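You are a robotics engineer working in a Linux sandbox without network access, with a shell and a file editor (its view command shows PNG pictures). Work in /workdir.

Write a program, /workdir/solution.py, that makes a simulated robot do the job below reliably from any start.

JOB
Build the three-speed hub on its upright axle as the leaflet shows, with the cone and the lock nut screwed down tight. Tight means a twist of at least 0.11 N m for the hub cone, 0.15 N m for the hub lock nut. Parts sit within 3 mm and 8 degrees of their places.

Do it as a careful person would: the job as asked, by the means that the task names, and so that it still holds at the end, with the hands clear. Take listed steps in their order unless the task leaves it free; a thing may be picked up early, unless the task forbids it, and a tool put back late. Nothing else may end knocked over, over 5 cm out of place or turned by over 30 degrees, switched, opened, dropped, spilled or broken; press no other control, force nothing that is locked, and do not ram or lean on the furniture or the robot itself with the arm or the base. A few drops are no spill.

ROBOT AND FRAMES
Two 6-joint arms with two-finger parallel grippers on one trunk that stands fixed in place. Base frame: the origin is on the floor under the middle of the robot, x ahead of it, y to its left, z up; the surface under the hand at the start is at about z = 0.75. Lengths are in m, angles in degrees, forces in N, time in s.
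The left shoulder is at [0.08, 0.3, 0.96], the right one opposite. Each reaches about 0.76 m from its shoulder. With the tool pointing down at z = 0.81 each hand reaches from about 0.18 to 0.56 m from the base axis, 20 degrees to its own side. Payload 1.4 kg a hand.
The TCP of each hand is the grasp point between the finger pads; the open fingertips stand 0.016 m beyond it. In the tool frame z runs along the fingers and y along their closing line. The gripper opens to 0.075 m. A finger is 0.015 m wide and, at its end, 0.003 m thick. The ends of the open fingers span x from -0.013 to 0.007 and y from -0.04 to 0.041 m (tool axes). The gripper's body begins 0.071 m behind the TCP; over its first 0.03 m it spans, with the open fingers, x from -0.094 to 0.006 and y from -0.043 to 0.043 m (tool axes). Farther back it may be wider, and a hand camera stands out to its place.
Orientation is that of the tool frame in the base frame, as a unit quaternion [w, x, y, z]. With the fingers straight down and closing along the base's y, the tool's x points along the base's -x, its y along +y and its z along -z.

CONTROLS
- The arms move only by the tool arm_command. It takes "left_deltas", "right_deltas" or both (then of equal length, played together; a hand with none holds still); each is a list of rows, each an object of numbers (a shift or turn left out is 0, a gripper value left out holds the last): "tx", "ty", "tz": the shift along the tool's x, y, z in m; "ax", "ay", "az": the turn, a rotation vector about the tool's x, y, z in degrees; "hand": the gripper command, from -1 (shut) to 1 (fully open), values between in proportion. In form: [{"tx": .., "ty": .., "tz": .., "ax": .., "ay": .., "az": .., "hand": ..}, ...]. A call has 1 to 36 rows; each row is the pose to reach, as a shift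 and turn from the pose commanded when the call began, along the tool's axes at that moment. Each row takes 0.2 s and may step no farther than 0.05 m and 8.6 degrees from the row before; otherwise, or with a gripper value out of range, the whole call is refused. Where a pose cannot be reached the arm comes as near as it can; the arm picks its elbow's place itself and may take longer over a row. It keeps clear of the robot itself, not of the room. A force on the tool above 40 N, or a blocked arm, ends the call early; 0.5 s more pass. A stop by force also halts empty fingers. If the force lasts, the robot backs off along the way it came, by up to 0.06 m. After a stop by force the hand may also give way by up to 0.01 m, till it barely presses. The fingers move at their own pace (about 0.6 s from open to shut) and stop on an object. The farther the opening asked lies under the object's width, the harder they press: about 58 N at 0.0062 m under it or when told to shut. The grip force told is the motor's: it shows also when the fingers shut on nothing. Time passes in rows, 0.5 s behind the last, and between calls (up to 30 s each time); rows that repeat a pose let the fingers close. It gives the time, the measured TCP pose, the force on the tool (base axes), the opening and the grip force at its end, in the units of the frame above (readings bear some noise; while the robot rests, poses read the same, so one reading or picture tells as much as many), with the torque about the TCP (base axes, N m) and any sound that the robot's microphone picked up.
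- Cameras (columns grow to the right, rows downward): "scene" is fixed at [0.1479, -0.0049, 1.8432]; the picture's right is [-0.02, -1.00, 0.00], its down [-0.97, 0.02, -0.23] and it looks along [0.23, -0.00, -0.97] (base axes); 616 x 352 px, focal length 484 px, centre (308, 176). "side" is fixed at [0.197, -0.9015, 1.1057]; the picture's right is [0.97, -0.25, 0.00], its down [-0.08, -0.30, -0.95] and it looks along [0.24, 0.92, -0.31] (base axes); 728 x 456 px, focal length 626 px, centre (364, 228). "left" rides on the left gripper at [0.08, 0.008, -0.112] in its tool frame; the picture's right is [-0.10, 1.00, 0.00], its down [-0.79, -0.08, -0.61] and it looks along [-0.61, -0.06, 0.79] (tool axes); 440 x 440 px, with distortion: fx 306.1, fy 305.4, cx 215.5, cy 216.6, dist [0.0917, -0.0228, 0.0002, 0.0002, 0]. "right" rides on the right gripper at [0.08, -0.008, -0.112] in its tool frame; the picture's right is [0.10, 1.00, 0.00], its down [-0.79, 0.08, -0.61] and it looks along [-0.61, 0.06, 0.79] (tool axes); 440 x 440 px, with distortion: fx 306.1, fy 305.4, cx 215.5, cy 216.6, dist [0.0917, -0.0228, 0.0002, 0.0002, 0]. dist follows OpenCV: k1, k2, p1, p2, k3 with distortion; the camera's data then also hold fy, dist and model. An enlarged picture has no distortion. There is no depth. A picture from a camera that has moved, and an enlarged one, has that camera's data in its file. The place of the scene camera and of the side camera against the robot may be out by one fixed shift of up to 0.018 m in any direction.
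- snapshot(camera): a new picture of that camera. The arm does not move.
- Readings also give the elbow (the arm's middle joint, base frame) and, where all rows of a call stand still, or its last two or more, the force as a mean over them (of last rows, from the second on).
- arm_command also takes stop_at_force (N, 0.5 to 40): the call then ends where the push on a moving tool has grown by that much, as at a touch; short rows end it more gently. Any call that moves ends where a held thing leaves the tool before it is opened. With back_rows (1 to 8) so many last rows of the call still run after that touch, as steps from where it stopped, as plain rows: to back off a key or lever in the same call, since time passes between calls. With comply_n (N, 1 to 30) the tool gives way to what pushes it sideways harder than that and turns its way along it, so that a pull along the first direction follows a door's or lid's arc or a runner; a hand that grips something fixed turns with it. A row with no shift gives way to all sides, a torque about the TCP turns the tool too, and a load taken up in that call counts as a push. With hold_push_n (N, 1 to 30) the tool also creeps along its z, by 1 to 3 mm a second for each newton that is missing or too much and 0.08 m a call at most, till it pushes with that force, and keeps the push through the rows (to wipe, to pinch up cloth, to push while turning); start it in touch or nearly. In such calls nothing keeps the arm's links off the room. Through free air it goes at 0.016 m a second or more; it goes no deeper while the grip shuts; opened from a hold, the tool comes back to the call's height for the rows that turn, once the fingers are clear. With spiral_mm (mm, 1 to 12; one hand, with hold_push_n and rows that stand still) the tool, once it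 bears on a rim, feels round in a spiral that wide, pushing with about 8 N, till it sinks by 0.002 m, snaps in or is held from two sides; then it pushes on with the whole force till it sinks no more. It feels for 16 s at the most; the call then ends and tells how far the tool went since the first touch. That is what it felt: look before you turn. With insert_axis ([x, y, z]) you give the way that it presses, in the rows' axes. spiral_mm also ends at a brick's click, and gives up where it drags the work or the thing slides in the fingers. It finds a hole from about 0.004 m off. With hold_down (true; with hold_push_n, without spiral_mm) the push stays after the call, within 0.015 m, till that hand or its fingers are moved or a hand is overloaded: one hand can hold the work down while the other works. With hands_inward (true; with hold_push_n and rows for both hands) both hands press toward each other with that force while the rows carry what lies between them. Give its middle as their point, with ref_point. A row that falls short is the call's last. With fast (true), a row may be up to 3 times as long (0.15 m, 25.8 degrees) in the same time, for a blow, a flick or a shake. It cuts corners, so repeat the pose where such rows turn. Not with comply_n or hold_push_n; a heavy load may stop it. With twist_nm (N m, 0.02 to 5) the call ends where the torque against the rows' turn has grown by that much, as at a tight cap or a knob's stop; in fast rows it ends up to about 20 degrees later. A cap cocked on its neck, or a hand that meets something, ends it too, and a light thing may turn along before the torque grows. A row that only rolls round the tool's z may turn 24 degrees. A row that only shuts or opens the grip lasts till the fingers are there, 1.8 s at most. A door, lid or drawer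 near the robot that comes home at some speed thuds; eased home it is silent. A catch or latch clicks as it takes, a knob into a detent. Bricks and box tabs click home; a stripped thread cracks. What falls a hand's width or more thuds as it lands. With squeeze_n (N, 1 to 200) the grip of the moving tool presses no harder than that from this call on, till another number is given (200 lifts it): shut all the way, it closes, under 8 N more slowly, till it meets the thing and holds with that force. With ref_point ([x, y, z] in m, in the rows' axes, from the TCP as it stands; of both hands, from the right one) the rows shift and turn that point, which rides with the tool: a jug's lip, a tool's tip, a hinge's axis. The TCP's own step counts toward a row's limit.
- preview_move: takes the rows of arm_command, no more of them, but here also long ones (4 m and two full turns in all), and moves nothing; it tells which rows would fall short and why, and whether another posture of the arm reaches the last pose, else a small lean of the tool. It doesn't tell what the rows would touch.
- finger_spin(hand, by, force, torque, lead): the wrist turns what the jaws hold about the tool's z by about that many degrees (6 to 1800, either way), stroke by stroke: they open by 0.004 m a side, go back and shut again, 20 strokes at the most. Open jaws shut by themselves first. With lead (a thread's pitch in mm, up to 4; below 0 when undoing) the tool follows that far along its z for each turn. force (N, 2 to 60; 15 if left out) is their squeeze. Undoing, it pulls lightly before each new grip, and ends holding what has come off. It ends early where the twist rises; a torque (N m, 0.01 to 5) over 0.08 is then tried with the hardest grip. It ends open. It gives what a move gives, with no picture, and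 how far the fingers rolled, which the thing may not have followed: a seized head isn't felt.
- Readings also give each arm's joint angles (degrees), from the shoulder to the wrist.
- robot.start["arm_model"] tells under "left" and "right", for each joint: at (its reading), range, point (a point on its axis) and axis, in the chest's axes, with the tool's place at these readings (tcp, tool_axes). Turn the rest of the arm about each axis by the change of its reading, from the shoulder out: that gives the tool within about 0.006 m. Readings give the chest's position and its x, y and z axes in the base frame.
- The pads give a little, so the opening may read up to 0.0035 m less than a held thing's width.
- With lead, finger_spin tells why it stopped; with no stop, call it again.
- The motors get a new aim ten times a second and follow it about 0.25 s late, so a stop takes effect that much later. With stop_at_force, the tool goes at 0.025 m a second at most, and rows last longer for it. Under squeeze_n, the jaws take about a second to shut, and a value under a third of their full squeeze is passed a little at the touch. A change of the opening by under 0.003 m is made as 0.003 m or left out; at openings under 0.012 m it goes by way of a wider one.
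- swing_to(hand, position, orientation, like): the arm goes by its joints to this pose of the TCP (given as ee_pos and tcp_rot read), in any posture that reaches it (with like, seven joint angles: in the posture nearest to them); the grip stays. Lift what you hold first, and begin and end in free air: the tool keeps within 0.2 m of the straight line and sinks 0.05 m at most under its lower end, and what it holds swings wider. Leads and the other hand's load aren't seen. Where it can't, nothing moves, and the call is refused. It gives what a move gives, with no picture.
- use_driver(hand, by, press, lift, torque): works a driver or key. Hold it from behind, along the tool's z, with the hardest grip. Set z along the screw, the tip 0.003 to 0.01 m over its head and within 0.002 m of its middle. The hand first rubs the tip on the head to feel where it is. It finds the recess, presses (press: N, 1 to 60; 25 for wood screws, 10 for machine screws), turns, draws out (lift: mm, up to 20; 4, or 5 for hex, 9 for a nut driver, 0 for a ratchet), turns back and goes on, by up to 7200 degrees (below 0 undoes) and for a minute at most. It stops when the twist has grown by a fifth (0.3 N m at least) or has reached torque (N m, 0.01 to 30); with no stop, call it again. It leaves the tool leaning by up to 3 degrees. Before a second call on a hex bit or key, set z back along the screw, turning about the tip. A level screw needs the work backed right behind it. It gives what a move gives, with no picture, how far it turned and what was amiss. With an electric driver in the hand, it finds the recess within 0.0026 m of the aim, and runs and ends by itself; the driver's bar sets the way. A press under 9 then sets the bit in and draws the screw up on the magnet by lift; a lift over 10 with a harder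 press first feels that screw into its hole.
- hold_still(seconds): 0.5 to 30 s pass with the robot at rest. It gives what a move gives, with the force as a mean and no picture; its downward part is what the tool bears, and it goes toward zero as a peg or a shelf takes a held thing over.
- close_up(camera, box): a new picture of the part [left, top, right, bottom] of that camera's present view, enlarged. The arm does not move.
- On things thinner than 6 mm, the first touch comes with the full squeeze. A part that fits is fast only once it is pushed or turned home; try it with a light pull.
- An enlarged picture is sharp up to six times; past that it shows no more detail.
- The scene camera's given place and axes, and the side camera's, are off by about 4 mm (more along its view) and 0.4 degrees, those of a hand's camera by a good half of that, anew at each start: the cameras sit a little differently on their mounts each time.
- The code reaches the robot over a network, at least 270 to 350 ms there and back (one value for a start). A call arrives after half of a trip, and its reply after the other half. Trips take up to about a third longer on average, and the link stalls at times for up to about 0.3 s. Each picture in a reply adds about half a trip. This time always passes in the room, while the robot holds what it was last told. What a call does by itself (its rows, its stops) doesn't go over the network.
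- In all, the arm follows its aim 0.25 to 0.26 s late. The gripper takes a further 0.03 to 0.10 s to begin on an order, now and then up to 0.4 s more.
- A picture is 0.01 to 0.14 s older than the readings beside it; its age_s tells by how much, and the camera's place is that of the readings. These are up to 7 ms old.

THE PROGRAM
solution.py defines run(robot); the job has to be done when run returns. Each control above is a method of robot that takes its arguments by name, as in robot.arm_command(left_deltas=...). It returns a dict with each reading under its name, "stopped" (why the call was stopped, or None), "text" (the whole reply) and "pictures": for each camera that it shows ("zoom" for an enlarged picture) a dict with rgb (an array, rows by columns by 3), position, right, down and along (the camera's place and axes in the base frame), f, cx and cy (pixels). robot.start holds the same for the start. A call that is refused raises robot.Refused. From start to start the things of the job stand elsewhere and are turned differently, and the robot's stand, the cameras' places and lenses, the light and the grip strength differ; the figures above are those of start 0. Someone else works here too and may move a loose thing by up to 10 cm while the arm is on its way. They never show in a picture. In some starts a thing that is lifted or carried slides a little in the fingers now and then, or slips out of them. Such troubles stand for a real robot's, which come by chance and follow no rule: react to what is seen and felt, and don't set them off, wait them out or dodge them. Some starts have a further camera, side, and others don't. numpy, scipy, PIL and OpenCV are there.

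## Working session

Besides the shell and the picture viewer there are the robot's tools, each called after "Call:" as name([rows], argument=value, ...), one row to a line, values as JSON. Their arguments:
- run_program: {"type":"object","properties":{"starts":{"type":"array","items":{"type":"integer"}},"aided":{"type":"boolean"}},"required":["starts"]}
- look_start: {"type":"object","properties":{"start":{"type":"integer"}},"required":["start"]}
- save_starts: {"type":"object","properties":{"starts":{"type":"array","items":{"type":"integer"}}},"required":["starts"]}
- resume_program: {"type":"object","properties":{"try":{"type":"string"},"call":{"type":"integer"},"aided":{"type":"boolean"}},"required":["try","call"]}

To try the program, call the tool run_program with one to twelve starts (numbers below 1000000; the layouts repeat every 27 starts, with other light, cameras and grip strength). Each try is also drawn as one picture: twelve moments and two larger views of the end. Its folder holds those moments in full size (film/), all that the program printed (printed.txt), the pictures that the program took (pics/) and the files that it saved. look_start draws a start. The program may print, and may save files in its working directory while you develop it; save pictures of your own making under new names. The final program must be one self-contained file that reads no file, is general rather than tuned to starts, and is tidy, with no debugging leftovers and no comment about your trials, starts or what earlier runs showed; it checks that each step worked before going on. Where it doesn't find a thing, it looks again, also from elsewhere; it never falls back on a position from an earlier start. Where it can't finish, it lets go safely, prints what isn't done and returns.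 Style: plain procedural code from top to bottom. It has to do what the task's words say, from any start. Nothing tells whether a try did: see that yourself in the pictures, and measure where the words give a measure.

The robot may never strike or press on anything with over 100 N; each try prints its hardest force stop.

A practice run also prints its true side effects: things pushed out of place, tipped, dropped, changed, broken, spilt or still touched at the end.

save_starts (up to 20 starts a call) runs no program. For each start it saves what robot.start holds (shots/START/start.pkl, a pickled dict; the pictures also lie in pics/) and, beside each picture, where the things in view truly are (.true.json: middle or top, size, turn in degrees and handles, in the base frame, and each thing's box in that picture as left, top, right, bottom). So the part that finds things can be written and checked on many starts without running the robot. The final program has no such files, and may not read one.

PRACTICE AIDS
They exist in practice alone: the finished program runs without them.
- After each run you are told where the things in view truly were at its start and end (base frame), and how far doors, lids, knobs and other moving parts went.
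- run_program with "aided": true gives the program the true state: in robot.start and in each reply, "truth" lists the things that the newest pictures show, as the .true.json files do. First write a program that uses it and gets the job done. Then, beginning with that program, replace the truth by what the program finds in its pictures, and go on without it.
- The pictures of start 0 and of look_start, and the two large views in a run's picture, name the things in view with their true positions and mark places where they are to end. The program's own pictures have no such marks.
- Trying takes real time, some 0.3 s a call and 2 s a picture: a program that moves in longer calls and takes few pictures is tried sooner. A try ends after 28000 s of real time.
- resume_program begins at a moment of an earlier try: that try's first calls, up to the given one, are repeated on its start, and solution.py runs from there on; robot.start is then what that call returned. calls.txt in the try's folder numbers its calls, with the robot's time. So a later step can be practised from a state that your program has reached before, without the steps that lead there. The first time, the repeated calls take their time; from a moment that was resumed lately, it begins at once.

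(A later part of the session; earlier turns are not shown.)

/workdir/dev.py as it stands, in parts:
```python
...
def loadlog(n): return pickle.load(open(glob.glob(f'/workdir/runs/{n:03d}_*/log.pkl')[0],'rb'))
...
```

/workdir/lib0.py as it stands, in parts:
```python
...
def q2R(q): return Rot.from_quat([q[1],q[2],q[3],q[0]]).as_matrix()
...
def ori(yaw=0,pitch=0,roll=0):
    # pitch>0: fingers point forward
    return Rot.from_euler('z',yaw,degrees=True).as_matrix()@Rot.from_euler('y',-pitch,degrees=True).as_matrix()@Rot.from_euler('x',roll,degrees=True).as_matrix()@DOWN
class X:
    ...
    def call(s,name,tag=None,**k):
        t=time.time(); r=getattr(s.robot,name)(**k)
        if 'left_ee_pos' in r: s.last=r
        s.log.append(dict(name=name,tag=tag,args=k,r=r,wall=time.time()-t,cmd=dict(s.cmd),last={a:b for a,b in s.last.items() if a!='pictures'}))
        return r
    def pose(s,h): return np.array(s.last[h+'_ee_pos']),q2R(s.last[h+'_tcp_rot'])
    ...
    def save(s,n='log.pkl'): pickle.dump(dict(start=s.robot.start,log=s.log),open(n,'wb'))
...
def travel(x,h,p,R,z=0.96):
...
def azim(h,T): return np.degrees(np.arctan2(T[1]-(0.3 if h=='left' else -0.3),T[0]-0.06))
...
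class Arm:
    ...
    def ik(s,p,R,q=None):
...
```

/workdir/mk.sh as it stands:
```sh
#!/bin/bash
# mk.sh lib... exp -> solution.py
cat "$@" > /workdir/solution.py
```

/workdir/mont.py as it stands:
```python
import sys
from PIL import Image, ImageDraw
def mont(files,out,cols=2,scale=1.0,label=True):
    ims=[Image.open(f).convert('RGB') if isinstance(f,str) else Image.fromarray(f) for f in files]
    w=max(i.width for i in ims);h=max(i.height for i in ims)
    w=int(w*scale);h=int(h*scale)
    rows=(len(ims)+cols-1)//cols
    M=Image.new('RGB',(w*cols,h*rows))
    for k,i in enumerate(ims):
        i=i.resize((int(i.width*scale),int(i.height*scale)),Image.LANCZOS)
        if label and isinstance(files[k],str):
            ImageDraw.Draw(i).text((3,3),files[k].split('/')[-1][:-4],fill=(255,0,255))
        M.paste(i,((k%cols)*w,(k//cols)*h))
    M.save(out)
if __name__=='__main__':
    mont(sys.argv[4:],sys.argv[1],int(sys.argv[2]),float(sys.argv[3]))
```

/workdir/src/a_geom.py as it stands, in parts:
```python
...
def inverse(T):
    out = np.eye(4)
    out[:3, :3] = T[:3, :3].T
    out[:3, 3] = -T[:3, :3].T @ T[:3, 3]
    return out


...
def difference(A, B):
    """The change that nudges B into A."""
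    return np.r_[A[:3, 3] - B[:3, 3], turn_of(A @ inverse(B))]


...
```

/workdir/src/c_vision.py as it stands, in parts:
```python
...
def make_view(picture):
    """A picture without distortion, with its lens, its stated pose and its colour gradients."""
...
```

View /workdir/tmp/a.png

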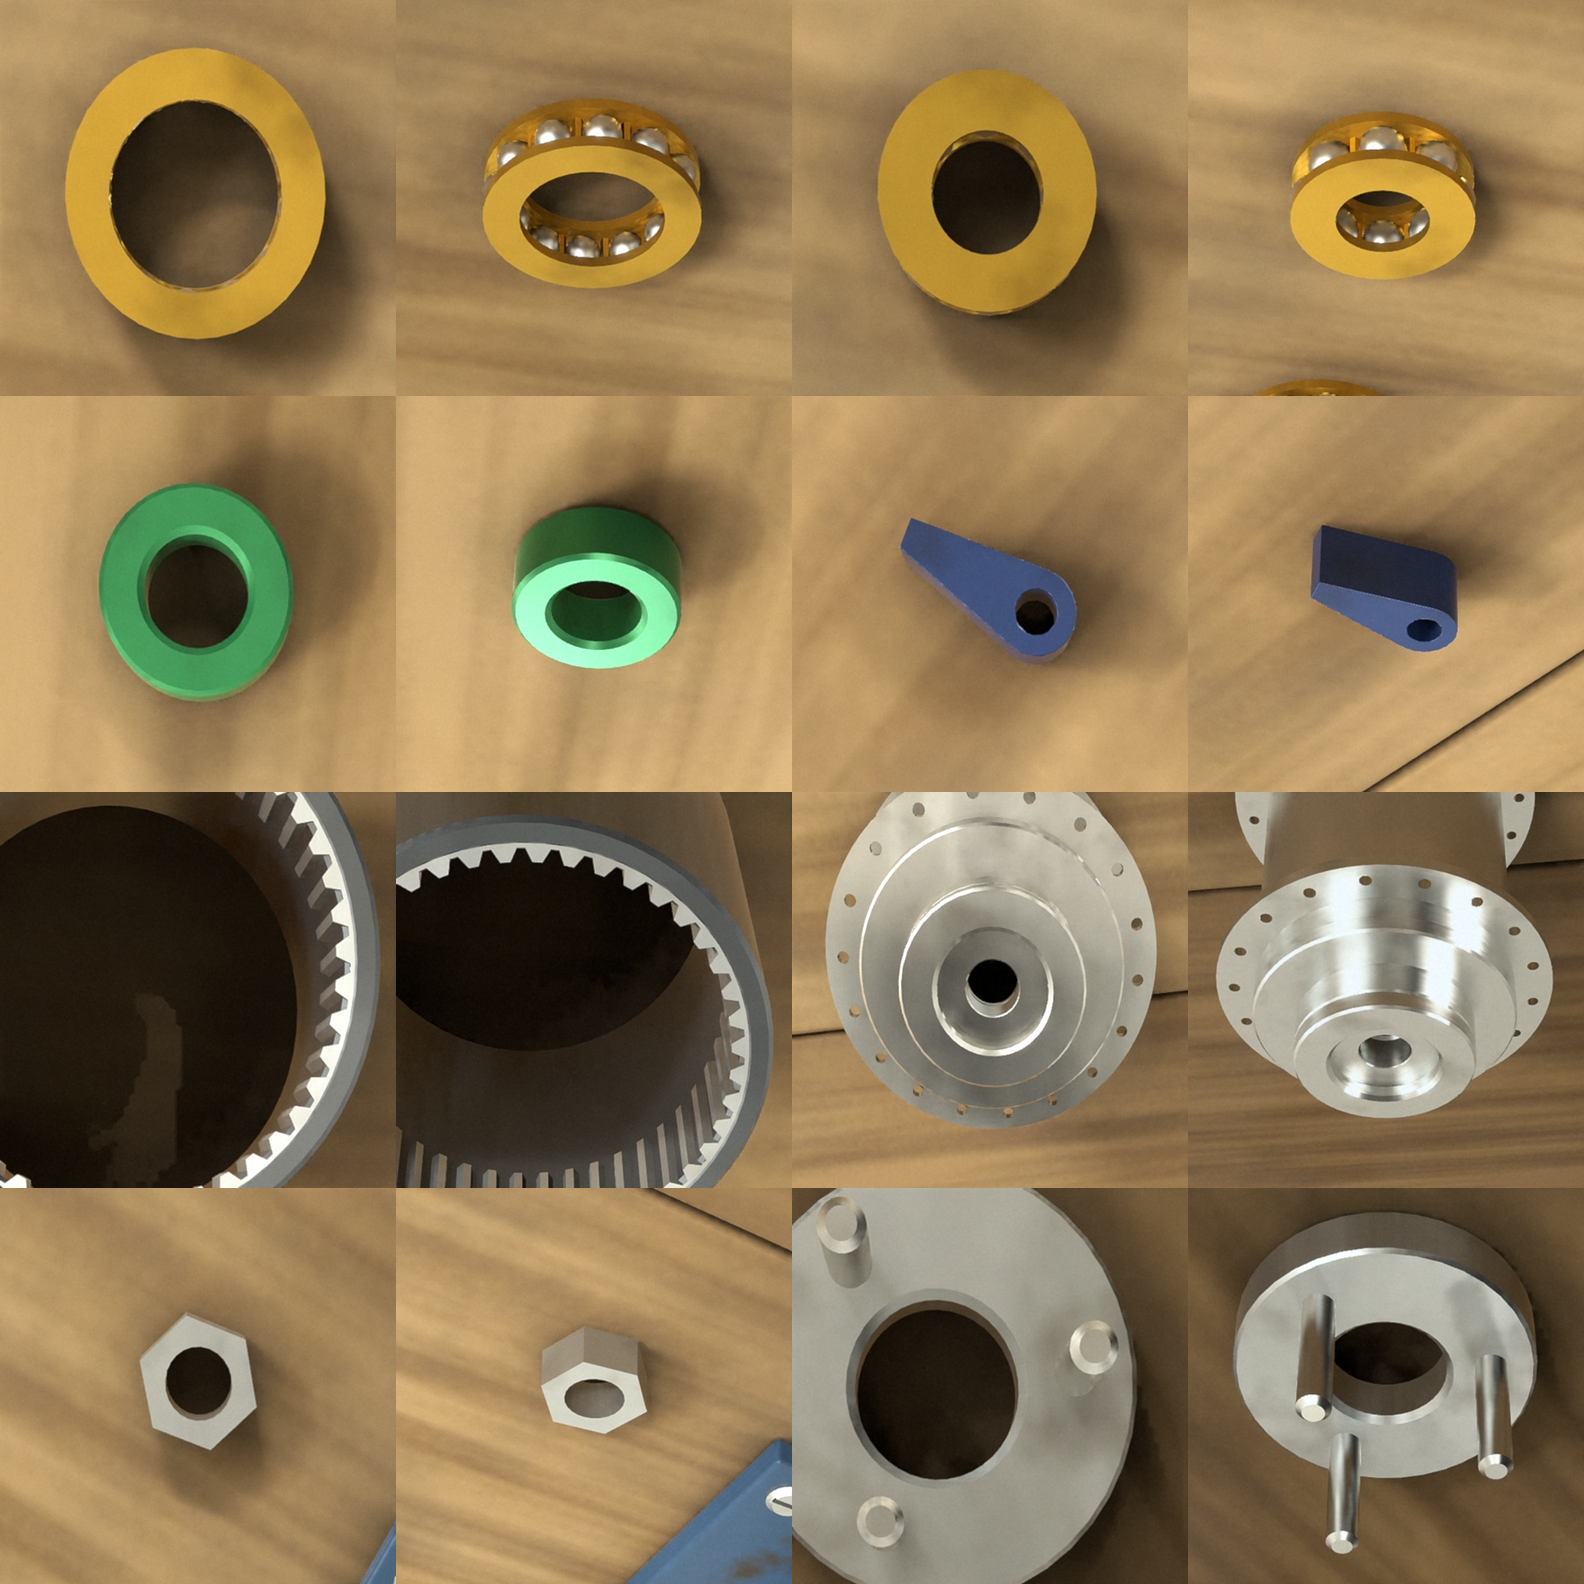

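View /workdir/tmp/b.png

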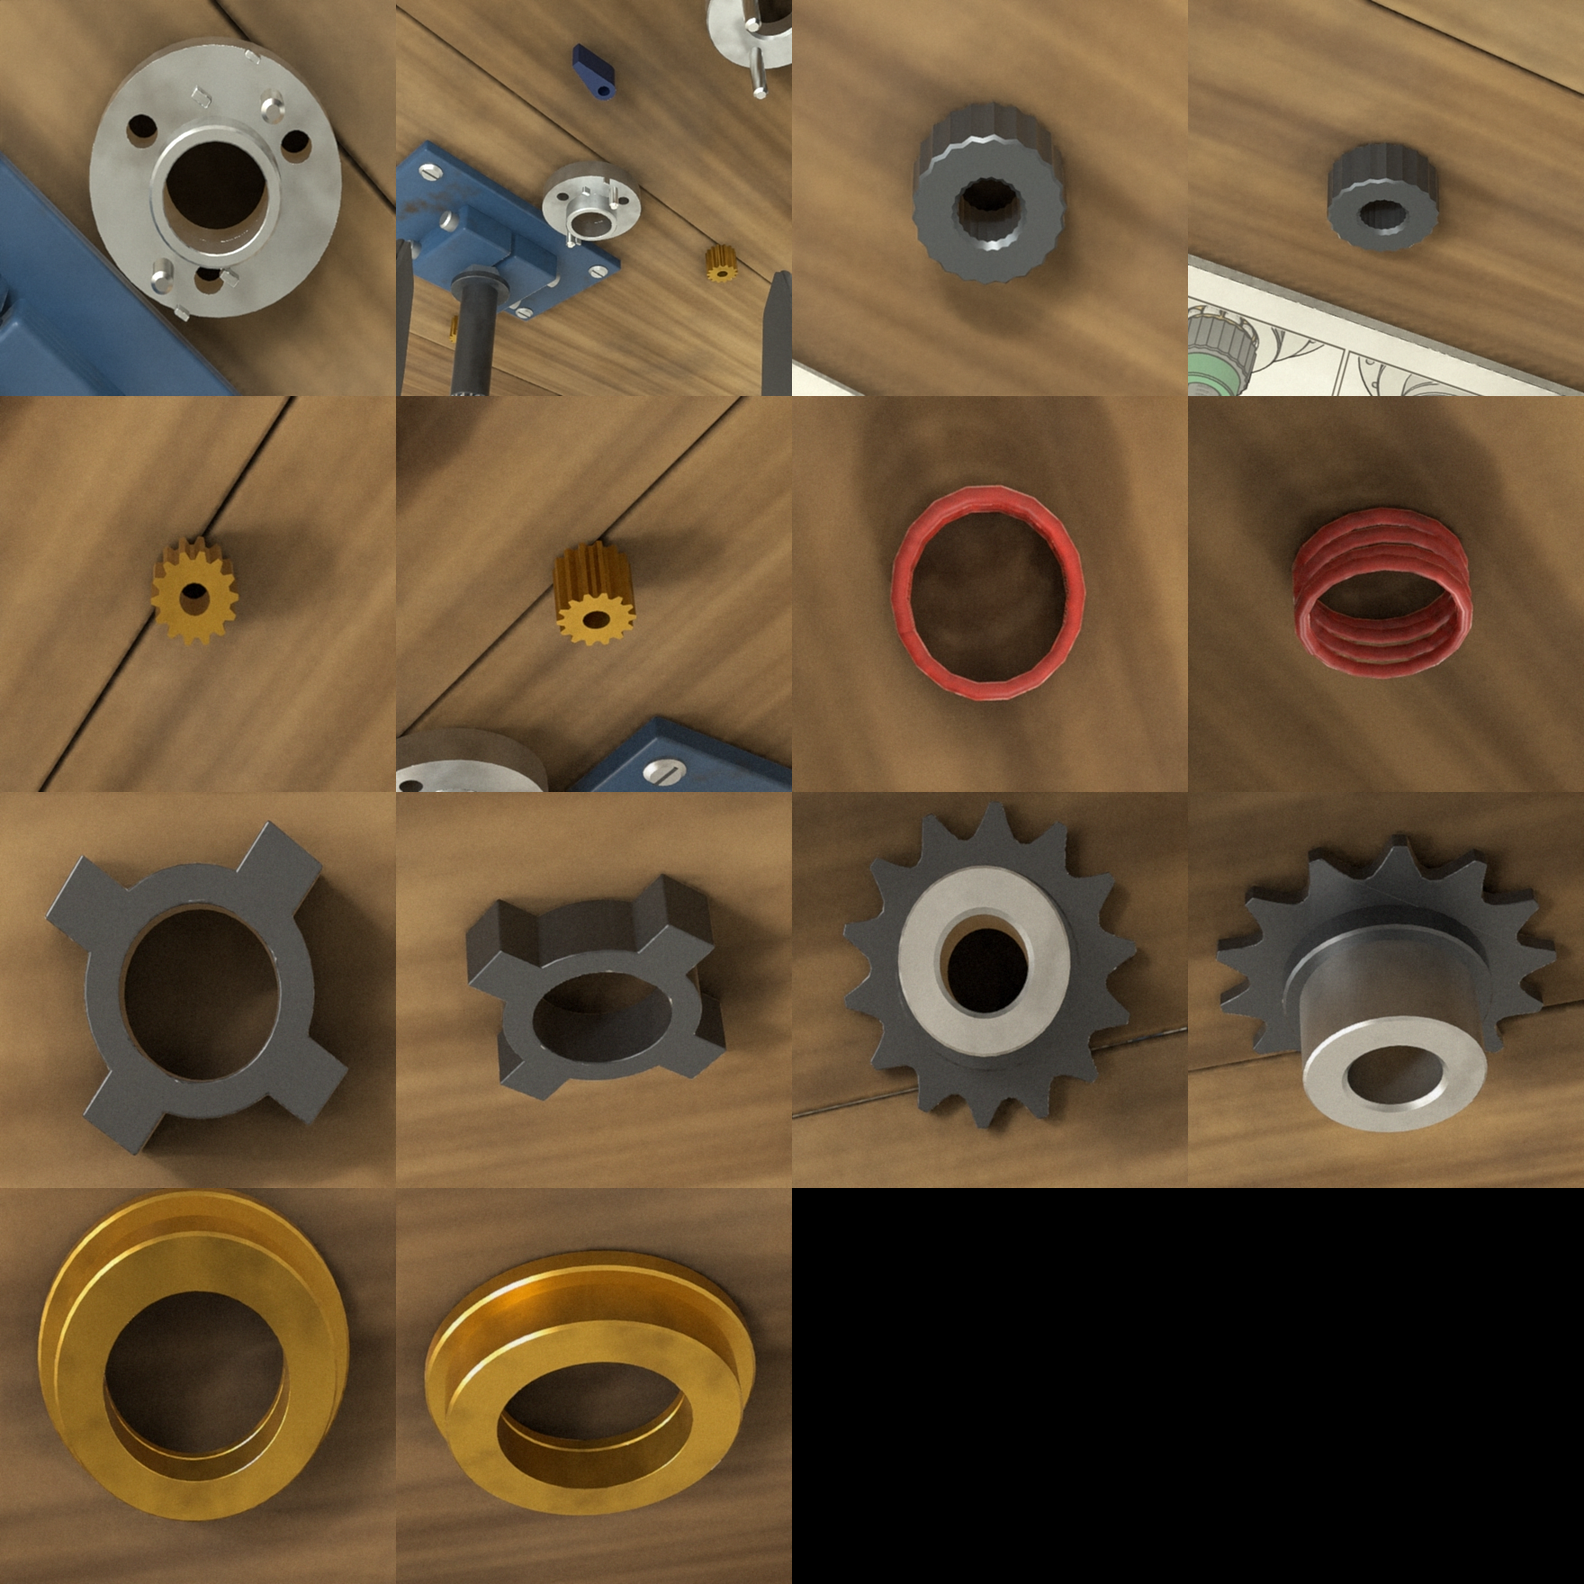

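```bash
cd /workdir && cat > t8.py <<'E'
from dev import *
from scipy.optimize import least_squares
import lib0
D=loadlog(7); obs=pickle.load(open('tmp/obs7.pkl','rb'))
st=D['start']
def tcp(r,h):
    T=np.eye(4); T[:3,:3]=lib0.q2R(r[h+'_tcp_rot']); T[:3,3]=np.array(r[h+'_ee_pos'])*1000; return T
print(obs[0][0]['right_ee_pos'],obs[0][0]['right_tcp_rot'],obs[0][0]['right_joint angles'],obs[0][2])
for h in ('right','left'):
    arm=lib0.Arm(st,h); O=[o for o in obs if o[1]==h][:16]
    mounts=[inverse(tcp(o[0],h))@o[2] for o in O]
    M=mounts[0]; print(h,'mount sd',np.std([difference(m,M) for m in mounts],0)); print(M)
    data=[]
    for r,_,cam,T in O:
        q=np.radians(r[h+'_joint angles'])[lib0.J]
        p,R,Jc,A,P=arm.fk(q,True)
        # gravity torque with rough masses
        pts=[(P[1]+P[2])/2,(P[2]+P[3])/2,(P[3]+P[4])/2,P[5],p-R[:,2]*0.09]; ms=[1.5,1.0,0.4,0.35,0.8]; own=[1,2,3,4,5]
        tau=np.array([sum(m*9.81*np.cross(c-P[j],[0,0,-1])@A[j] for c,m,o in zip(pts,ms,own) if o>=j) for j in range(6)])
        data.append((q,tau,cam,T,tcp(r,h)))
    print('q',np.degrees([d[0] for d in data]).min(0),np.degrees([d[0] for d in data]).max(0))
    print('tau',np.array([d[1] for d in data]).min(0),np.array([d[1] for d in data]).max(0))
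    def fk(q):
        p,R=arm.fk(q); T=np.eye(4);T[:3,:3]=R;T[:3,3]=p*1000;return T
    def res(x,pr,raw=False):
        out=[]
        W=pose((396+x[0],-58+x[1],750),(0,0,x[2]))
        for q,tau,cam,T,Tt in data:
            dq=np.radians(x[3:9]+x[9:15]*tau)
            C=pose(x[21:24],x[24:27])@fk(q+dq)@inverse(fk(q))@cam@pose(x[15:18],x[18:21])
            P=inverse(C)@W
            d=difference(P,T)
            out.append(d if raw else d/np.array([.4,.4,.6,.15,.15,.15]))
        return np.array(out) if raw else np.r_[np.ravel(out),x/pr]
    for name,pr in dict(mount=[20,20,30]+[1e-4]*12+[10]*3+[3]*3+[1e-4]*6,off=[20,20,30]+[3]*6+[1e-4]*6+[2]*3+[.3]*3+[1e-4]*6,sag=[20,20,30]+[3]*6+[.5]*6+[2]*3+[.3]*3+[1e-4]*6,full=[20,20,30]+[3]*6+[.5]*6+[10]*3+[3]*3+[5]*3+[1]*3).items():
        pr=np.array(pr,float); s=least_squares(res,np.zeros(27),args=(pr,),x_scale=pr)
        x=s.x; print(name,'rms',res(x,pr,True).std(0),'\n  W',x[:3],'off',x[3:9],'sag',x[9:15],'cam',x[15:21],'base',x[21:])
    print(res(x,pr,True))
E
python3 t8.py
```

```text
[0.3614, -0.0679, 0.9464] [0.053, -0.274, 0.96, 0.016] [37.2, 28.4, 0.0, 75.9, 69.5, 90.4, 5.3] [[  -0.61    0.57    0.56  288.9 ]
 [   0.79    0.44    0.42 -121.9 ]
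 [  -0.01    0.7    -0.72 1050.2 ]
 [   0.      0.      0.      1.  ]]
right mount sd [0.43 0.47 0.46 0.08 0.11 0.08]
[[   0.1    -0.79   -0.61   78.05]
 [   1.      0.08    0.06   -7.41]
 [  -0.     -0.61    0.79 -113.14]
 [   0.      0.      0.      1.  ]]
q [ 18.  -23.9  70.8  15.7  72.  -32. ] [ 45.5  28.4 139.7  84.  102.6  41.8]
tau [ 0.    2.28  4.79 -0.23 -0.1  -0.  ] [0.   9.06 5.74 0.76 0.14 0.  ]
mount rms [1.18 1.59 1.33 0.63 0.22 0.25] 
  W [8.05 2.19 0.35] off [ 0.  0.  0.  0. -0. -0.] sag [-0.  0.  0.  0. -0.  0.] cam [-5.47 -0.11  4.96  0.48 -0.38  2.88] base [-0. -0. -0.  0.  0. -0.]
off rms [0.93 0.4  0.46 0.11 0.17 0.1 ] 
  W [-1.45  5.93 -0.05] off [-0.92  0.25  0.5   0.02 -1.79  2.  ] sag [-0.  0.  0.  0. -0.  0.] cam [ 1.42 -0.25  0.67 -0.   -0.08 -0.09] base [ 0. -0.  0. -0. -0. -0.]
sag rms [0.76 0.37 0.38 0.09 0.15 0.11] 
  W [-3.03  4.78 -0.13] off [-0.92 -0.82  0.15  0.4  -1.79  2.08] sag [-0.    0.09  0.07  0.57 -0.56  0.02] cam [ 1.3  -2.1   2.08  0.03 -0.11 -0.12] base [ 0. -0. -0. -0. -0. -0.]
full rms [0.66 0.24 0.23 0.04 0.08 0.12] 
  W [-17.42   2.64  -1.15] off [-1.9   0.26 -0.07  0.24 -2.25  0.64] sag [ 0.    0.06  0.1   0.46 -0.26  0.02] cam [ 4.64 -1.23  2.46  0.34 -0.94  1.31] base [ 1.09 -0.17 -2.47 -0.11 -1.18 -0.  ]
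[[ 1.23  0.21 -0.32 -0.03  0.08 -0.06]
 [-0.56 -0.19 -0.12  0.   -0.1   0.16]
 [ 0.24  0.19  0.04 -0.02  0.02 -0.02]
 [-0.59 -0.07  0.12  0.03 -0.14  0.2 ]
 [-0.7   0.16 -0.38  0.03  0.    0.06]
 [ 0.34  0.06 -0.22 -0.05  0.06 -0.1 ]
 [-0.28 -0.03  0.21  0.    0.02 -0.03]
 [ 0.08  0.35  0.24 -0.06  0.03 -0.21]
 [ 0.46 -0.46  0.02  0.01  0.11 -0.13]
 [-0.27 -0.08  0.16  0.03  0.    0.08]
 [-0.67 -0.49 -0.38  0.02 -0.13  0.11]
 [-0.39  0.15  0.38  0.01 -0.14  0.14]
 [ 1.12 -0.27  0.26  0.05  0.1  -0.1 ]
 [ 1.08  0.03  0.02 -0.03  0.05  0.01]
 [-0.36  0.26 -0.06 -0.11  0.05 -0.14]
 [-0.72  0.17  0.04  0.02 -0.06  0.02]]
left mount sd [0.31 0.24 0.34 0.06 0.09 0.06]
[[  -0.1    -0.79   -0.61   79.45]
 [   1.     -0.08   -0.06    7.03]
 [   0.     -0.61    0.79 -112.45]
 [   0.      0.      0.      1.  ]]
q [ 21.2  -4.7  46.3   1.5  52.  -56.1] [ 54.7  46.1 141.3  81.3  99.3  27.4]
tau [ 0.    4.5   4.9  -0.09 -0.09 -0.  ] [ 0.   11.15  5.47  0.94  0.2   0.  ]
mount rms [1.22 1.22 1.22 0.72 0.33 0.28] 
  W [-9.98 -3.47  0.17] off [-0.  0.  0.  0.  0.  0.] sag [ 0. -0.  0.  0.  0.  0.] cam [-8.56  0.11  0.26  0.98 -0.07  2.96] base [ 0.  0. -0.  0. -0.  0.]
off rms [0.82 0.54 0.5  0.16 0.16 0.09] 
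  W [-2.23  5.07 -0.26] off [ 0.36  0.07  0.45 -0.3   1.6  -2.38] sag [ 0.  0.  0.  0. -0.  0.] cam [-1.13 -0.06 -2.55  0.36  0.25  0.28] base [ 0. -0.  0.  0. -0. -0.]
sag rms [0.64 0.39 0.58 0.14 0.15 0.1 ] 
  W [-2.36  5.5  -0.33] off [ 0.39 -0.56 -1.1  -0.09  1.65 -2.44] sag [ 0.    0.06  0.25  0.52 -0.29  0.01] cam [-0.78 -1.59 -1.74  0.39  0.22  0.23] base [ 0. -0. -0.  0. -0. -0.]
full rms [0.59 0.23 0.5  0.1  0.09 0.08] 
  W [-8.86  5.39  0.48] off [-0.46 -0.83 -0.09 -0.07  1.37 -1.94] sag [ 0.    0.08  0.1   0.58 -0.12  0.01] cam [ 0.73 -1.93 -2.36  0.36 -0.18  0.23] base [ 0.56 -0.34 -3.54  0.31 -0.66 -0.07]
[[ 0.21  0.45 -0.13 -0.12 -0.02 -0.02]
 [ 1.01 -0.11 -0.22 -0.03  0.2  -0.08]
 [-0.61  0.11  0.35 -0.11 -0.14  0.  ]
 [-0.76  0.4   0.68 -0.1   0.03  0.  ]
 [-0.59 -0.14 -0.01  0.02 -0.05  0.13]
 [-0.14  0.05  0.03  0.03  0.    0.  ]
 [ 0.25 -0.29 -0.6  -0.06  0.06 -0.02]
 [ 0.79  0.02  0.37 -0.04  0.06 -0.01]
 [ 0.18 -0.33 -0.28  0.2   0.05 -0.02]
 [ 0.23  0.1  -0.48 -0.09  0.05  0.05]
 [ 0.4  -0.21 -0.16 -0.01  0.06  0.05]
 [ 0.44  0.19 -1.05  0.2   0.   -0.06]
 [-1.23  0.19  0.2   0.04 -0.17  0.16]
 [-0.55 -0.13 -0.08  0.06 -0.07  0.05]
 [-0.13  0.02  1.18 -0.11 -0.12 -0.08]
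 [ 0.5  -0.34  0.18  0.    0.14 -0.16]]
```

```bash
cd /workdir && cat > t9.py <<'E'
from dev import *
import lib0
D=loadlog(7); arm=lib0.Arm(D['start'],'right')
L=D['log']
k0=[i for i,e in enumerate(L) if e['tag']=='play0'][0]
print(L[k0]['r'].keys()); print(L[k0]['r']['text']); print({k:v for k,v in L[k0]['r']['pictures']['zoom'].items() if k!='rgb'})
print(L[k0-1]['r']['text'])
for e in L[k0-2:k0+80]:
    r=e['last']; qc=np.degrees(arm.ik(*e['cmd']['right'])[0]); qm=np.degrees(arm.ik(np.array(r['right_ee_pos']),lib0.q2R(r['right_tcp_rot']))[0])
    if e['name']!='arm_command' or 1: print(e['name'][:5],r['t'],qc,np.array(r['right_joint angles'])[lib0.J]-qc,(np.array(r['right_ee_pos'])-e['cmd']['right'][0])*1000)
ms=[]
for n in range(31):
    s=pickle.load(open(f'shots/{n}/start.pkl','rb'))
    for h in('right',):
        T=np.eye(4); T[:3,:3]=lib0.q2R(s[h+'_tcp_rot']); T[:3,3]=np.array(s[h+'_ee_pos'])*1000
        ms.append(inverse(T)@make_view(s['pictures'][h])['stated'])
print(np.array([np.r_[m[:3,3],difference(m,ms[0])[3:]] for m in ms])[:10])
E
python3 t9.py
```

```text
dict_keys(['stopped', 'text', '2.32 times; it has an f, cx and cy of its own', 'truth', 'pictures'])
2.32 times; it has an f, cx and cy of its own
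{'position': array([ 0.21, -0.2 ,  0.93]), 'right': array([-0.64,  0.76, -0.07]), 'down': array([0.06, 0.14, 0.99]), 'along': array([ 0.76,  0.63, -0.14]), 'f': 710.1, 'cx': 217.8, 'cy': 476.3, 'age_s': 0.033}
t: 100.1
left_ee_pos: [0.3983, 0.3, 0.884]
left_tcp_rot: [0.001, 0.002, 1.0, 0.003]
left_force: [-0.6, 0.9, 0.1]
left_ft_torque: [0.0, 0.0, 0.05]
left_width: 0.075
left_grasp_force: 0.1
left_joint angles: [0.2, 27.0, 0.0, 93.1, 59.8, 90.3, -0.1]
left_elbow: [0.2001, 0.3001, 1.1949]
right_ee_pos: [0.3148, -0.116, 0.9004]
right_tcp_rot: [0.36, -0.285, 0.88, 0.117]
right_force: [0.8, 0.1, -1.3]
right_ft_torque: [-0.03, 0.02, 0.0]
right_width: 0.075
right_grasp_force: 0.1
right_joint angles: [35.7, -15.1, 0.0, 145.3, 5.3, 89.7, -0.1]
right_elbow: [0.02, -0.3281, 1.215]
right joints allow a turn about the tool's z of: [120.0, -120.0]
chest position: [0.0, -0.0, 0.9601]
chest axes: [[1.0, 0.0, 0.0], [0.0, 1.0, 0.0], [0.0, 0.0, 1.0]]
close 96.6 [ 35.48 -15.61 145.75   4.86  89.74  -0.25] [-0.08  0.51 -0.45  0.34 -0.14 -0.05] [ 0.45  0.45 -0.89]
arm_c 100.1 [ 35.88 -15.61 145.75   4.86  89.74  -0.25] [-0.18  0.51 -0.45  0.44 -0.04  0.15] [ 0.93 -0.33 -0.89]
close 100.1 [ 35.88 -15.61 145.75   4.86  89.74  -0.25] [-0.18  0.51 -0.45  0.44 -0.04  0.15] [ 0.93 -0.33 -0.89]
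arm_c 101.7 [ 36.28 -15.61 145.75   4.86  89.74  -0.25] [ 0.22  0.51 -0.35  0.24  0.26  0.15] [ 0.13  1.21 -0.89]
close 101.7 [ 36.28 -15.61 145.75   4.86  89.74  -0.25] [ 0.22  0.51 -0.35  0.24  0.26  0.15] [ 0.13  1.21 -0.89]
arm_c 103.2 [ 35.88 -15.61 145.75   4.86  89.74  -0.25] [ 0.12  0.31 -0.45  0.34  0.16  0.05] [0.33 1.07 0.21]
close 103.2 [ 35.88 -15.61 145.75   4.86  89.74  -0.25] [ 0.12  0.31 -0.45  0.34  0.16  0.05] [0.33 1.07 0.21]
arm_c 104.7 [ 35.48 -15.61 145.75   4.86  89.74  -0.25] [ 0.22  0.31 -0.35  0.34  0.06  0.05] [0.15 1.25 0.01]
close 104.7 [ 35.48 -15.61 145.75   4.86  89.74  -0.25] [ 0.22  0.31 -0.35  0.34  0.06  0.05] [0.15 1.25 0.01]
arm_c 106.2 [ 35.08 -15.61 145.75   4.86  89.74  -0.25] [ 0.02  0.31 -0.35  0.34  0.06 -0.05] [0.48 0.84 0.11]
close 106.2 [ 35.08 -15.61 145.75   4.86  89.74  -0.25] [ 0.02  0.31 -0.35  0.34  0.06 -0.05] [0.48 0.84 0.11]
arm_c 107.7 [ 34.68 -15.61 145.75   4.86  89.74  -0.25] [ 0.02  0.31 -0.35  0.34 -0.04 -0.05] [0.63 0.43 0.01]
close 107.7 [ 34.68 -15.61 145.75   4.86  89.74  -0.25] [ 0.02  0.31 -0.35  0.34 -0.04 -0.05] [0.63 0.43 0.01]
arm_c 109.3 [ 35.08 -15.61 145.75   4.86  89.74  -0.25] [-0.18  0.31 -0.35  0.34 -0.04 -0.15] [ 0.78 -0.16  0.01]
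close 109.3 [ 35.08 -15.61 145.75   4.86  89.74  -0.25] [-0.18  0.31 -0.35  0.34 -0.04 -0.15] [ 0.78 -0.16  0.01]
arm_c 110.8 [ 35.48 -15.61 145.75   4.86  89.74  -0.25] [-0.08  0.31 -0.35  0.34  0.06  0.05] [ 1.05 -0.45 -0.09]
close 110.8 [ 35.48 -15.61 145.75   4.86  89.74  -0.25] [-0.08  0.31 -0.35  0.34  0.06  0.05] [ 1.05 -0.45 -0.09]
arm_c 112.3 [ 35.48 -15.61 145.75   4.86  90.44  -0.25] [-0.38  0.01  0.05 -0.06 -0.74 -0.15] [-0.12  0.11 -0.09]
close 112.3 [ 35.48 -15.61 145.75   4.86  90.44  -0.25] [-0.38  0.01  0.05 -0.06 -0.74 -0.15] [-0.12  0.11 -0.09]
arm_c 113.8 [ 35.48 -15.61 145.75   4.86  91.14  -0.25] [-0.28  0.01  0.05  0.04 -0.64 -0.15] [-0.19  0.07 -0.41]
close 113.8 [ 35.48 -15.61 145.75   4.86  91.14  -0.25] [-0.28  0.01  0.05  0.04 -0.64 -0.15] [-0.19  0.07 -0.41]
arm_c 115.5 [ 35.48 -15.61 145.75   4.86  90.44  -0.25] [0.22 0.01 0.05 0.04 0.36 0.05] [-0.02  0.01 -0.19]
close 115.5 [ 35.48 -15.61 145.75   4.86  90.44  -0.25] [0.22 0.01 0.05 0.04 0.36 0.05] [-0.02  0.01 -0.19]
arm_c 117.0 [ 35.48 -15.61 145.75   4.86  89.74  -0.25] [ 0.02  0.01 -0.15  0.24  0.16 -0.05] [ 0.25 -0.55  0.01]
close 117.0 [ 35.48 -15.61 145.75   4.86  89.74  -0.25] [ 0.02  0.01 -0.15  0.24  0.16 -0.05] [ 0.25 -0.55  0.01]
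arm_c 118.5 [ 35.48 -15.61 145.75   4.86  89.04  -0.25] [ 0.12  0.01 -0.05 -0.06  0.46 -0.05] [ 0.74 -0.69  0.  ]
close 118.5 [ 35.48 -15.61 145.75   4.86  89.04  -0.25] [ 0.12  0.01 -0.05 -0.06  0.46 -0.05] [ 0.74 -0.69  0.  ]
arm_c 120.0 [ 35.48 -15.61 145.75   4.86  88.34  -0.25] [ 0.02  0.01 -0.05  0.04  0.56 -0.05] [ 0.85 -1.03 -0.23]
close 120.0 [ 35.48 -15.61 145.75   4.86  88.34  -0.25] [ 0.02  0.01 -0.05  0.04  0.56 -0.05] [ 0.85 -1.03 -0.23]
arm_c 121.6 [ 35.48 -15.61 145.75   4.86  89.04  -0.25] [-0.08  0.01 -0.05  0.04 -0.14 -0.15] [ 0.24  0.11 -0.3 ]
close 121.6 [ 35.48 -15.61 145.75   4.86  89.04  -0.25] [-0.08  0.01 -0.05  0.04 -0.14 -0.15] [ 0.24  0.11 -0.3 ]
arm_c 123.1 [ 35.48 -15.61 145.75   4.86  89.74  -0.25] [ 0.02  0.01 -0.05  0.04 -0.14 -0.15] [-0.45  0.35 -0.19]
close 123.1 [ 35.48 -15.61 145.75   4.86  89.74  -0.25] [ 0.02  0.01 -0.05  0.04 -0.14 -0.15] [-0.45  0.35 -0.19]
arm_c 124.6 [ 35.48 -15.61 145.75   4.86  89.74   0.75] [-0.18  0.01 -0.15  0.34 -0.14 -0.25] [-0.2  -0.57 -0.29]
close 124.6 [ 35.48 -15.61 145.75   4.86  89.74   0.75] [-0.18  0.01 -0.15  0.34 -0.14 -0.25] [-0.2  -0.57 -0.29]
arm_c 126.1 [ 35.48 -15.61 145.75   4.86  89.74   1.75] [ 0.12  0.01 -0.05  0.04  0.16 -0.15] [0.13 0.4  0.19]
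close 126.1 [ 35.48 -15.61 145.75   4.86  89.74   1.75] [ 0.12  0.01 -0.05  0.04  0.16 -0.15] [0.13 0.4  0.19]
arm_c 127.7 [ 35.48 -15.61 145.75   4.86  89.74   0.75] [ 0.02  0.01 -0.05  0.04  0.06  0.15] [0.2  0.43 0.41]
close 127.7 [ 35.48 -15.61 145.75   4.86  89.74   0.75] [ 0.02  0.01 -0.05  0.04  0.06  0.15] [0.2  0.43 0.41]
arm_c 129.2 [ 35.48 -15.61 145.75   4.86  89.74  -0.25] [ 0.12  0.01 -0.05  0.14  0.06  0.35] [-0.35  0.35 -0.09]
close 129.2 [ 35.48 -15.61 145.75   4.86  89.74  -0.25] [ 0.12  0.01 -0.05  0.14  0.06  0.35] [-0.35  0.35 -0.09]
arm_c 130.7 [ 35.48 -15.61 145.75   4.86  89.74  -1.25] [-0.08  0.01 -0.05  0.04 -0.14  0.05] [ 0.1  -0.03  0.11]
close 130.7 [ 35.48 -15.61 145.75   4.86  89.74  -1.25] [-0.08  0.01 -0.05  0.04 -0.14  0.05] [ 0.1  -0.03  0.11]
arm_c 132.2 [ 35.48 -15.61 145.75   4.86  89.74  -2.25] [-0.08  0.01 -0.05  0.14 -0.04  0.35] [ 0.14  0.09 -0.  ]
close 132.2 [ 35.48 -15.61 145.75   4.86  89.74  -2.25] [-0.08  0.01 -0.05  0.14 -0.04  0.35] [ 0.14  0.09 -0.  ]
arm_c 133.8 [ 35.48 -15.61 145.75   4.86  89.74  -1.25] [ 0.02  0.01  0.05 -0.06  0.06 -0.15] [-0.   -0.03  0.01]
close 133.8 [ 35.48 -15.61 145.75   4.86  89.74  -1.25] [ 0.02  0.01  0.05 -0.06  0.06 -0.15] [-0.   -0.03  0.01]
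arm_c 135.3 [ 35.48 -15.61 145.75   4.86  89.74  -0.25] [-0.08  0.01  0.05 -0.06 -0.14 -0.55] [ 0.25 -0.45 -0.09]
close 135.3 [ 35.48 -15.61 145.75   4.86  89.74  -0.25] [-0.08  0.01  0.05 -0.06 -0.14 -0.55] [ 0.25 -0.45 -0.09]
arm_c 136.8 [ 35.48 -15.21 145.75   4.86  89.74  -0.25] [ 0.02 -0.39  0.05 -0.06 -0.04 -0.05] [0.29 0.49 1.36]
close 136.8 [ 35.48 -15.21 145.75   4.86  89.74  -0.25] [ 0.02 -0.39  0.05 -0.06 -0.04 -0.05] [0.29 0.49 1.36]
arm_c 138.3 [ 35.48 -14.81 145.75   4.86  89.74  -0.25] [-0.08 -0.39  0.15 -0.16 -0.04 -0.15] [0.04 0.04 1.51]
close 138.3 [ 35.48 -14.81 145.75   4.86  89.74  -0.25] [-0.08 -0.39  0.15 -0.16 -0.04 -0.15] [0.04 0.04 1.51]
arm_c 139.9 [ 35.48 -15.21 145.75   4.86  89.74  -0.25] [ 0.02  0.01  0.15 -0.16 -0.04 -0.15] [-0.31 -0.21 -0.64]
close 139.9 [ 35.48 -15.21 145.75   4.86  89.74  -0.25] [ 0.02  0.01  0.15 -0.16 -0.04 -0.15] [-0.31 -0.21 -0.64]
arm_c 141.4 [ 35.48 -15.61 145.75   4.86  89.74  -0.25] [ 0.12 -0.09  0.05  0.04 -0.04 -0.05] [-0.95  0.15 -0.39]
close 141.4 [ 35.48 -15.61 145.75   4.86  89.74  -0.25] [ 0.12 -0.09  0.05  0.04 -0.04 -0.05] [-0.95  0.15 -0.39]
arm_c 142.9 [ 35.48 -16.01 145.75   4.86  89.74  -0.25] [-0.18  0.31  0.05  0.14 -0.14 -0.15] [-0.38 -1.18 -1.94]
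close 142.9 [ 35.48 -16.01 145.75   4.86  89.74  -0.25] [-0.18  0.31  0.05  0.14 -0.14 -0.15] [-0.38 -1.18 -1.94]
arm_c 144.4 [ 35.48 -16.41 145.75   4.86  89.74  -0.25] [-0.08  0.11  0.05  0.14 -0.04 -0.05] [-0.49 -0.71 -1.19]
close 144.4 [ 35.48 -16.41 145.75   4.86  89.74  -0.25] [-0.08  0.11  0.05  0.14 -0.04 -0.05] [-0.49 -0.71 -1.19]
arm_c 146.0 [ 35.48 -16.01 145.75   4.86  89.74  -0.25] [-0.08 -0.29  0.05  0.04 -0.04 -0.05] [ 0.02 -0.48  0.76]
close 146.0 [ 35.48 -16.01 145.75   4.86  89.74  -0.25] [-0.08 -0.29  0.05  0.04 -0.04 -0.05] [ 0.02 -0.48  0.76]
arm_c 147.7 [ 35.48 -15.61 145.75   4.86  89.74  -0.25] [ 0.12 -0.29  0.05  0.24  0.06 -0.05] [-0.85 -0.05  0.31]
close 147.7 [ 35.48 -15.61 145.75   4.86  89.74  -0.25] [ 0.12 -0.29  0.05  0.24  0.06 -0.05] [-0.85 -0.05  0.31]
arm_c 149.2 [ 35.48 -15.61 145.75   5.56  89.74  -0.25] [-0.08 -0.29  0.05 -0.16 -0.04 -0.15] [ 0.46 -0.02  1.4 ]
close 149.2 [ 35.48 -15.61 145.75   5.56  89.74  -0.25] [-0.08 -0.29  0.05 -0.16 -0.04 -0.15] [ 0.46 -0.02  1.4 ]
arm_c 150.7 [ 35.48 -15.61 145.75   6.26  89.74  -0.25] [-0.18 -0.19  0.05 -0.26 -0.24 -0.15] [0.59 0.23 0.85]
close 150.7 [ 35.48 -15.61 145.75   6.26  89.74  -0.25] [-0.18 -0.19  0.05 -0.26 -0.24 -0.15] [0.59 0.23 0.85]
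arm_c 152.2 [ 35.48 -15.61 145.75   5.56  89.74  -0.25] [-0.18 -0.09 -0.05  0.44 -0.14 -0.15] [-0.64 -1.22 -0.2 ]
close 152.2 [ 35.48 -15.61 145.75   5.56  89.74  -0.25] [-0.18 -0.09 -0.05  0.44 -0.14 -0.15] [-0.64 -1.22 -0.2 ]
arm_c 153.8 [ 35.48 -15.61 145.75   4.86  89.74  -0.25] [-0.08  0.01 -0.05  0.24 -0.14 -0.25] [-0.15 -0.55 -0.49]
close 153.8 [ 35.48 -15.61 145.75   4.86  89.74  -0.25] [-0.08  0.01 -0.05  0.24 -0.14 -0.25] [-0.15 -0.55 -0.49]
arm_c 155.3 [ 35.48 -15.61 145.75   4.16  89.74  -0.25] [-0.08  0.01 -0.05  0.64 -0.14 -0.15] [-1.54 -1.17 -1.2 ]
close 155.3 [ 35.48 -15.61 145.75   4.16  89.74  -0.25] [-0.08  0.01 -0.05  0.64 -0.14 -0.15] [-1.54 -1.17 -1.2 ]
arm_c 156.8 [ 35.48 -15.61 145.75   3.46  89.74  -0.25] [ 0.02  0.01 -0.05  0.44  0.06 -0.15] [-0.51 -0.48 -0.44]
close 156.8 [ 35.48 -15.61 145.75   3.46  89.74  -0.25] [ 0.02  0.01 -0.05  0.44  0.06 -0.15] [-0.51 -0.48 -0.44]
arm_c 158.4 [ 35.48 -15.61 145.75   4.16  89.74  -0.25] [-0.08 -0.09 -0.15  0.24 -0.14 -0.05] [-0.14 -0.17  0.2 ]
close 158.4 [ 35.48 -15.61 145.75   4.16  89.74  -0.25] [-0.08 -0.09 -0.15  0.24 -0.14 -0.05] [-0.14 -0.17  0.2 ]
arm_c 159.9 [ 35.48 -15.61 145.75   4.86  89.74  -0.25] [ 0.02 -0.09 -0.05  0.04 -0.04 -0.05] [0.65 0.25 0.81]
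close 159.9 [ 35.48 -15.61 145.75   4.86  89.74  -0.25] [ 0.02 -0.09 -0.05  0.04 -0.04 -0.05] [0.65 0.25 0.81]
arm_c 162.4 [35.58  9.51 97.93 62.57 89.99  0.  ] [ 0.22 -0.21  0.47 -0.27 -0.09  0.3 ] [-1.75  1.25 -0.8 ]
[[  79.16   -6.62 -112.58    0.      0.      0.  ]
 [  78.85   -8.9  -112.05   -0.19   -0.01   -0.03]
 [  80.75   -8.52 -112.73   -0.24    0.04   -0.09]
 [  80.96   -8.03 -112.37   -0.16   -0.07   -0.16]
 [  80.39   -8.43 -112.33   -0.22    0.09   -0.05]
 [  79.53   -9.31 -112.68   -0.19    0.01   -0.17]
 [  79.84   -6.59 -112.4    -0.13    0.05   -0.07]
 [  78.31   -8.14 -111.99   -0.08    0.02    0.01]
 [  80.88   -7.79 -112.45   -0.2     0.05    0.02]
 [  78.73   -6.44 -112.62   -0.15    0.12    0.01]]
```

```bash
cd /workdir && cat > e4.py <<'E'
def run(robot):
    x=X(robot); rng=np.random.default_rng(1); h='right'; t0=time.time()
    try:
        p0=np.array([0.42,-0.14,0.94]); R=ori(azim(h,p0),35)
        travel(x,h,p0,R)
        def path(pts,tag,**k):
            c,Rc=x.cmd[h]
            rows=[dict(zip(('tx','ty','tz'),[float(v) for v in Rc.T@(p-c)])) for p in pts]
            x.cmd[h]=(pts[-1],Rc)
            x.call('arm_command',tag,right_deltas=rows,**k)
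        for mode,n in (('r1',1),('r4',4),('r10',10)):
            for i in range(12):
                p=p0+rng.normal(0,0.0008,3); path([p]*n,mode)
                if i%3==0: x.call('hold_still','rest',seconds=1.0)
        for amp in (0.002,0.004):
            for i in range(10):
                p=p0+rng.normal(0,0.0008,3); d=R@np.array([1,1,0.3])/1.4
                path([p+d*amp*(-1)**k*(1-k/8) for k in range(8)]+[p],'dith%d'%(amp*1000))
                if i%3==0: x.call('hold_still','rest',seconds=1.0)
        for step in (0.001,0.003):
          for i in range(3):
            p=p0+rng.normal(0,0.0008,3); path([p]*4,'top')
            for k in range(1,6): path([p-[0,0,step*k]],'down%d'%(step*1000))
    finally:
        x.save(); print('wall',t0%10000,time.time()-t0)
E
./mk.sh lib0.py e4.py
```

```text
(no output)
```

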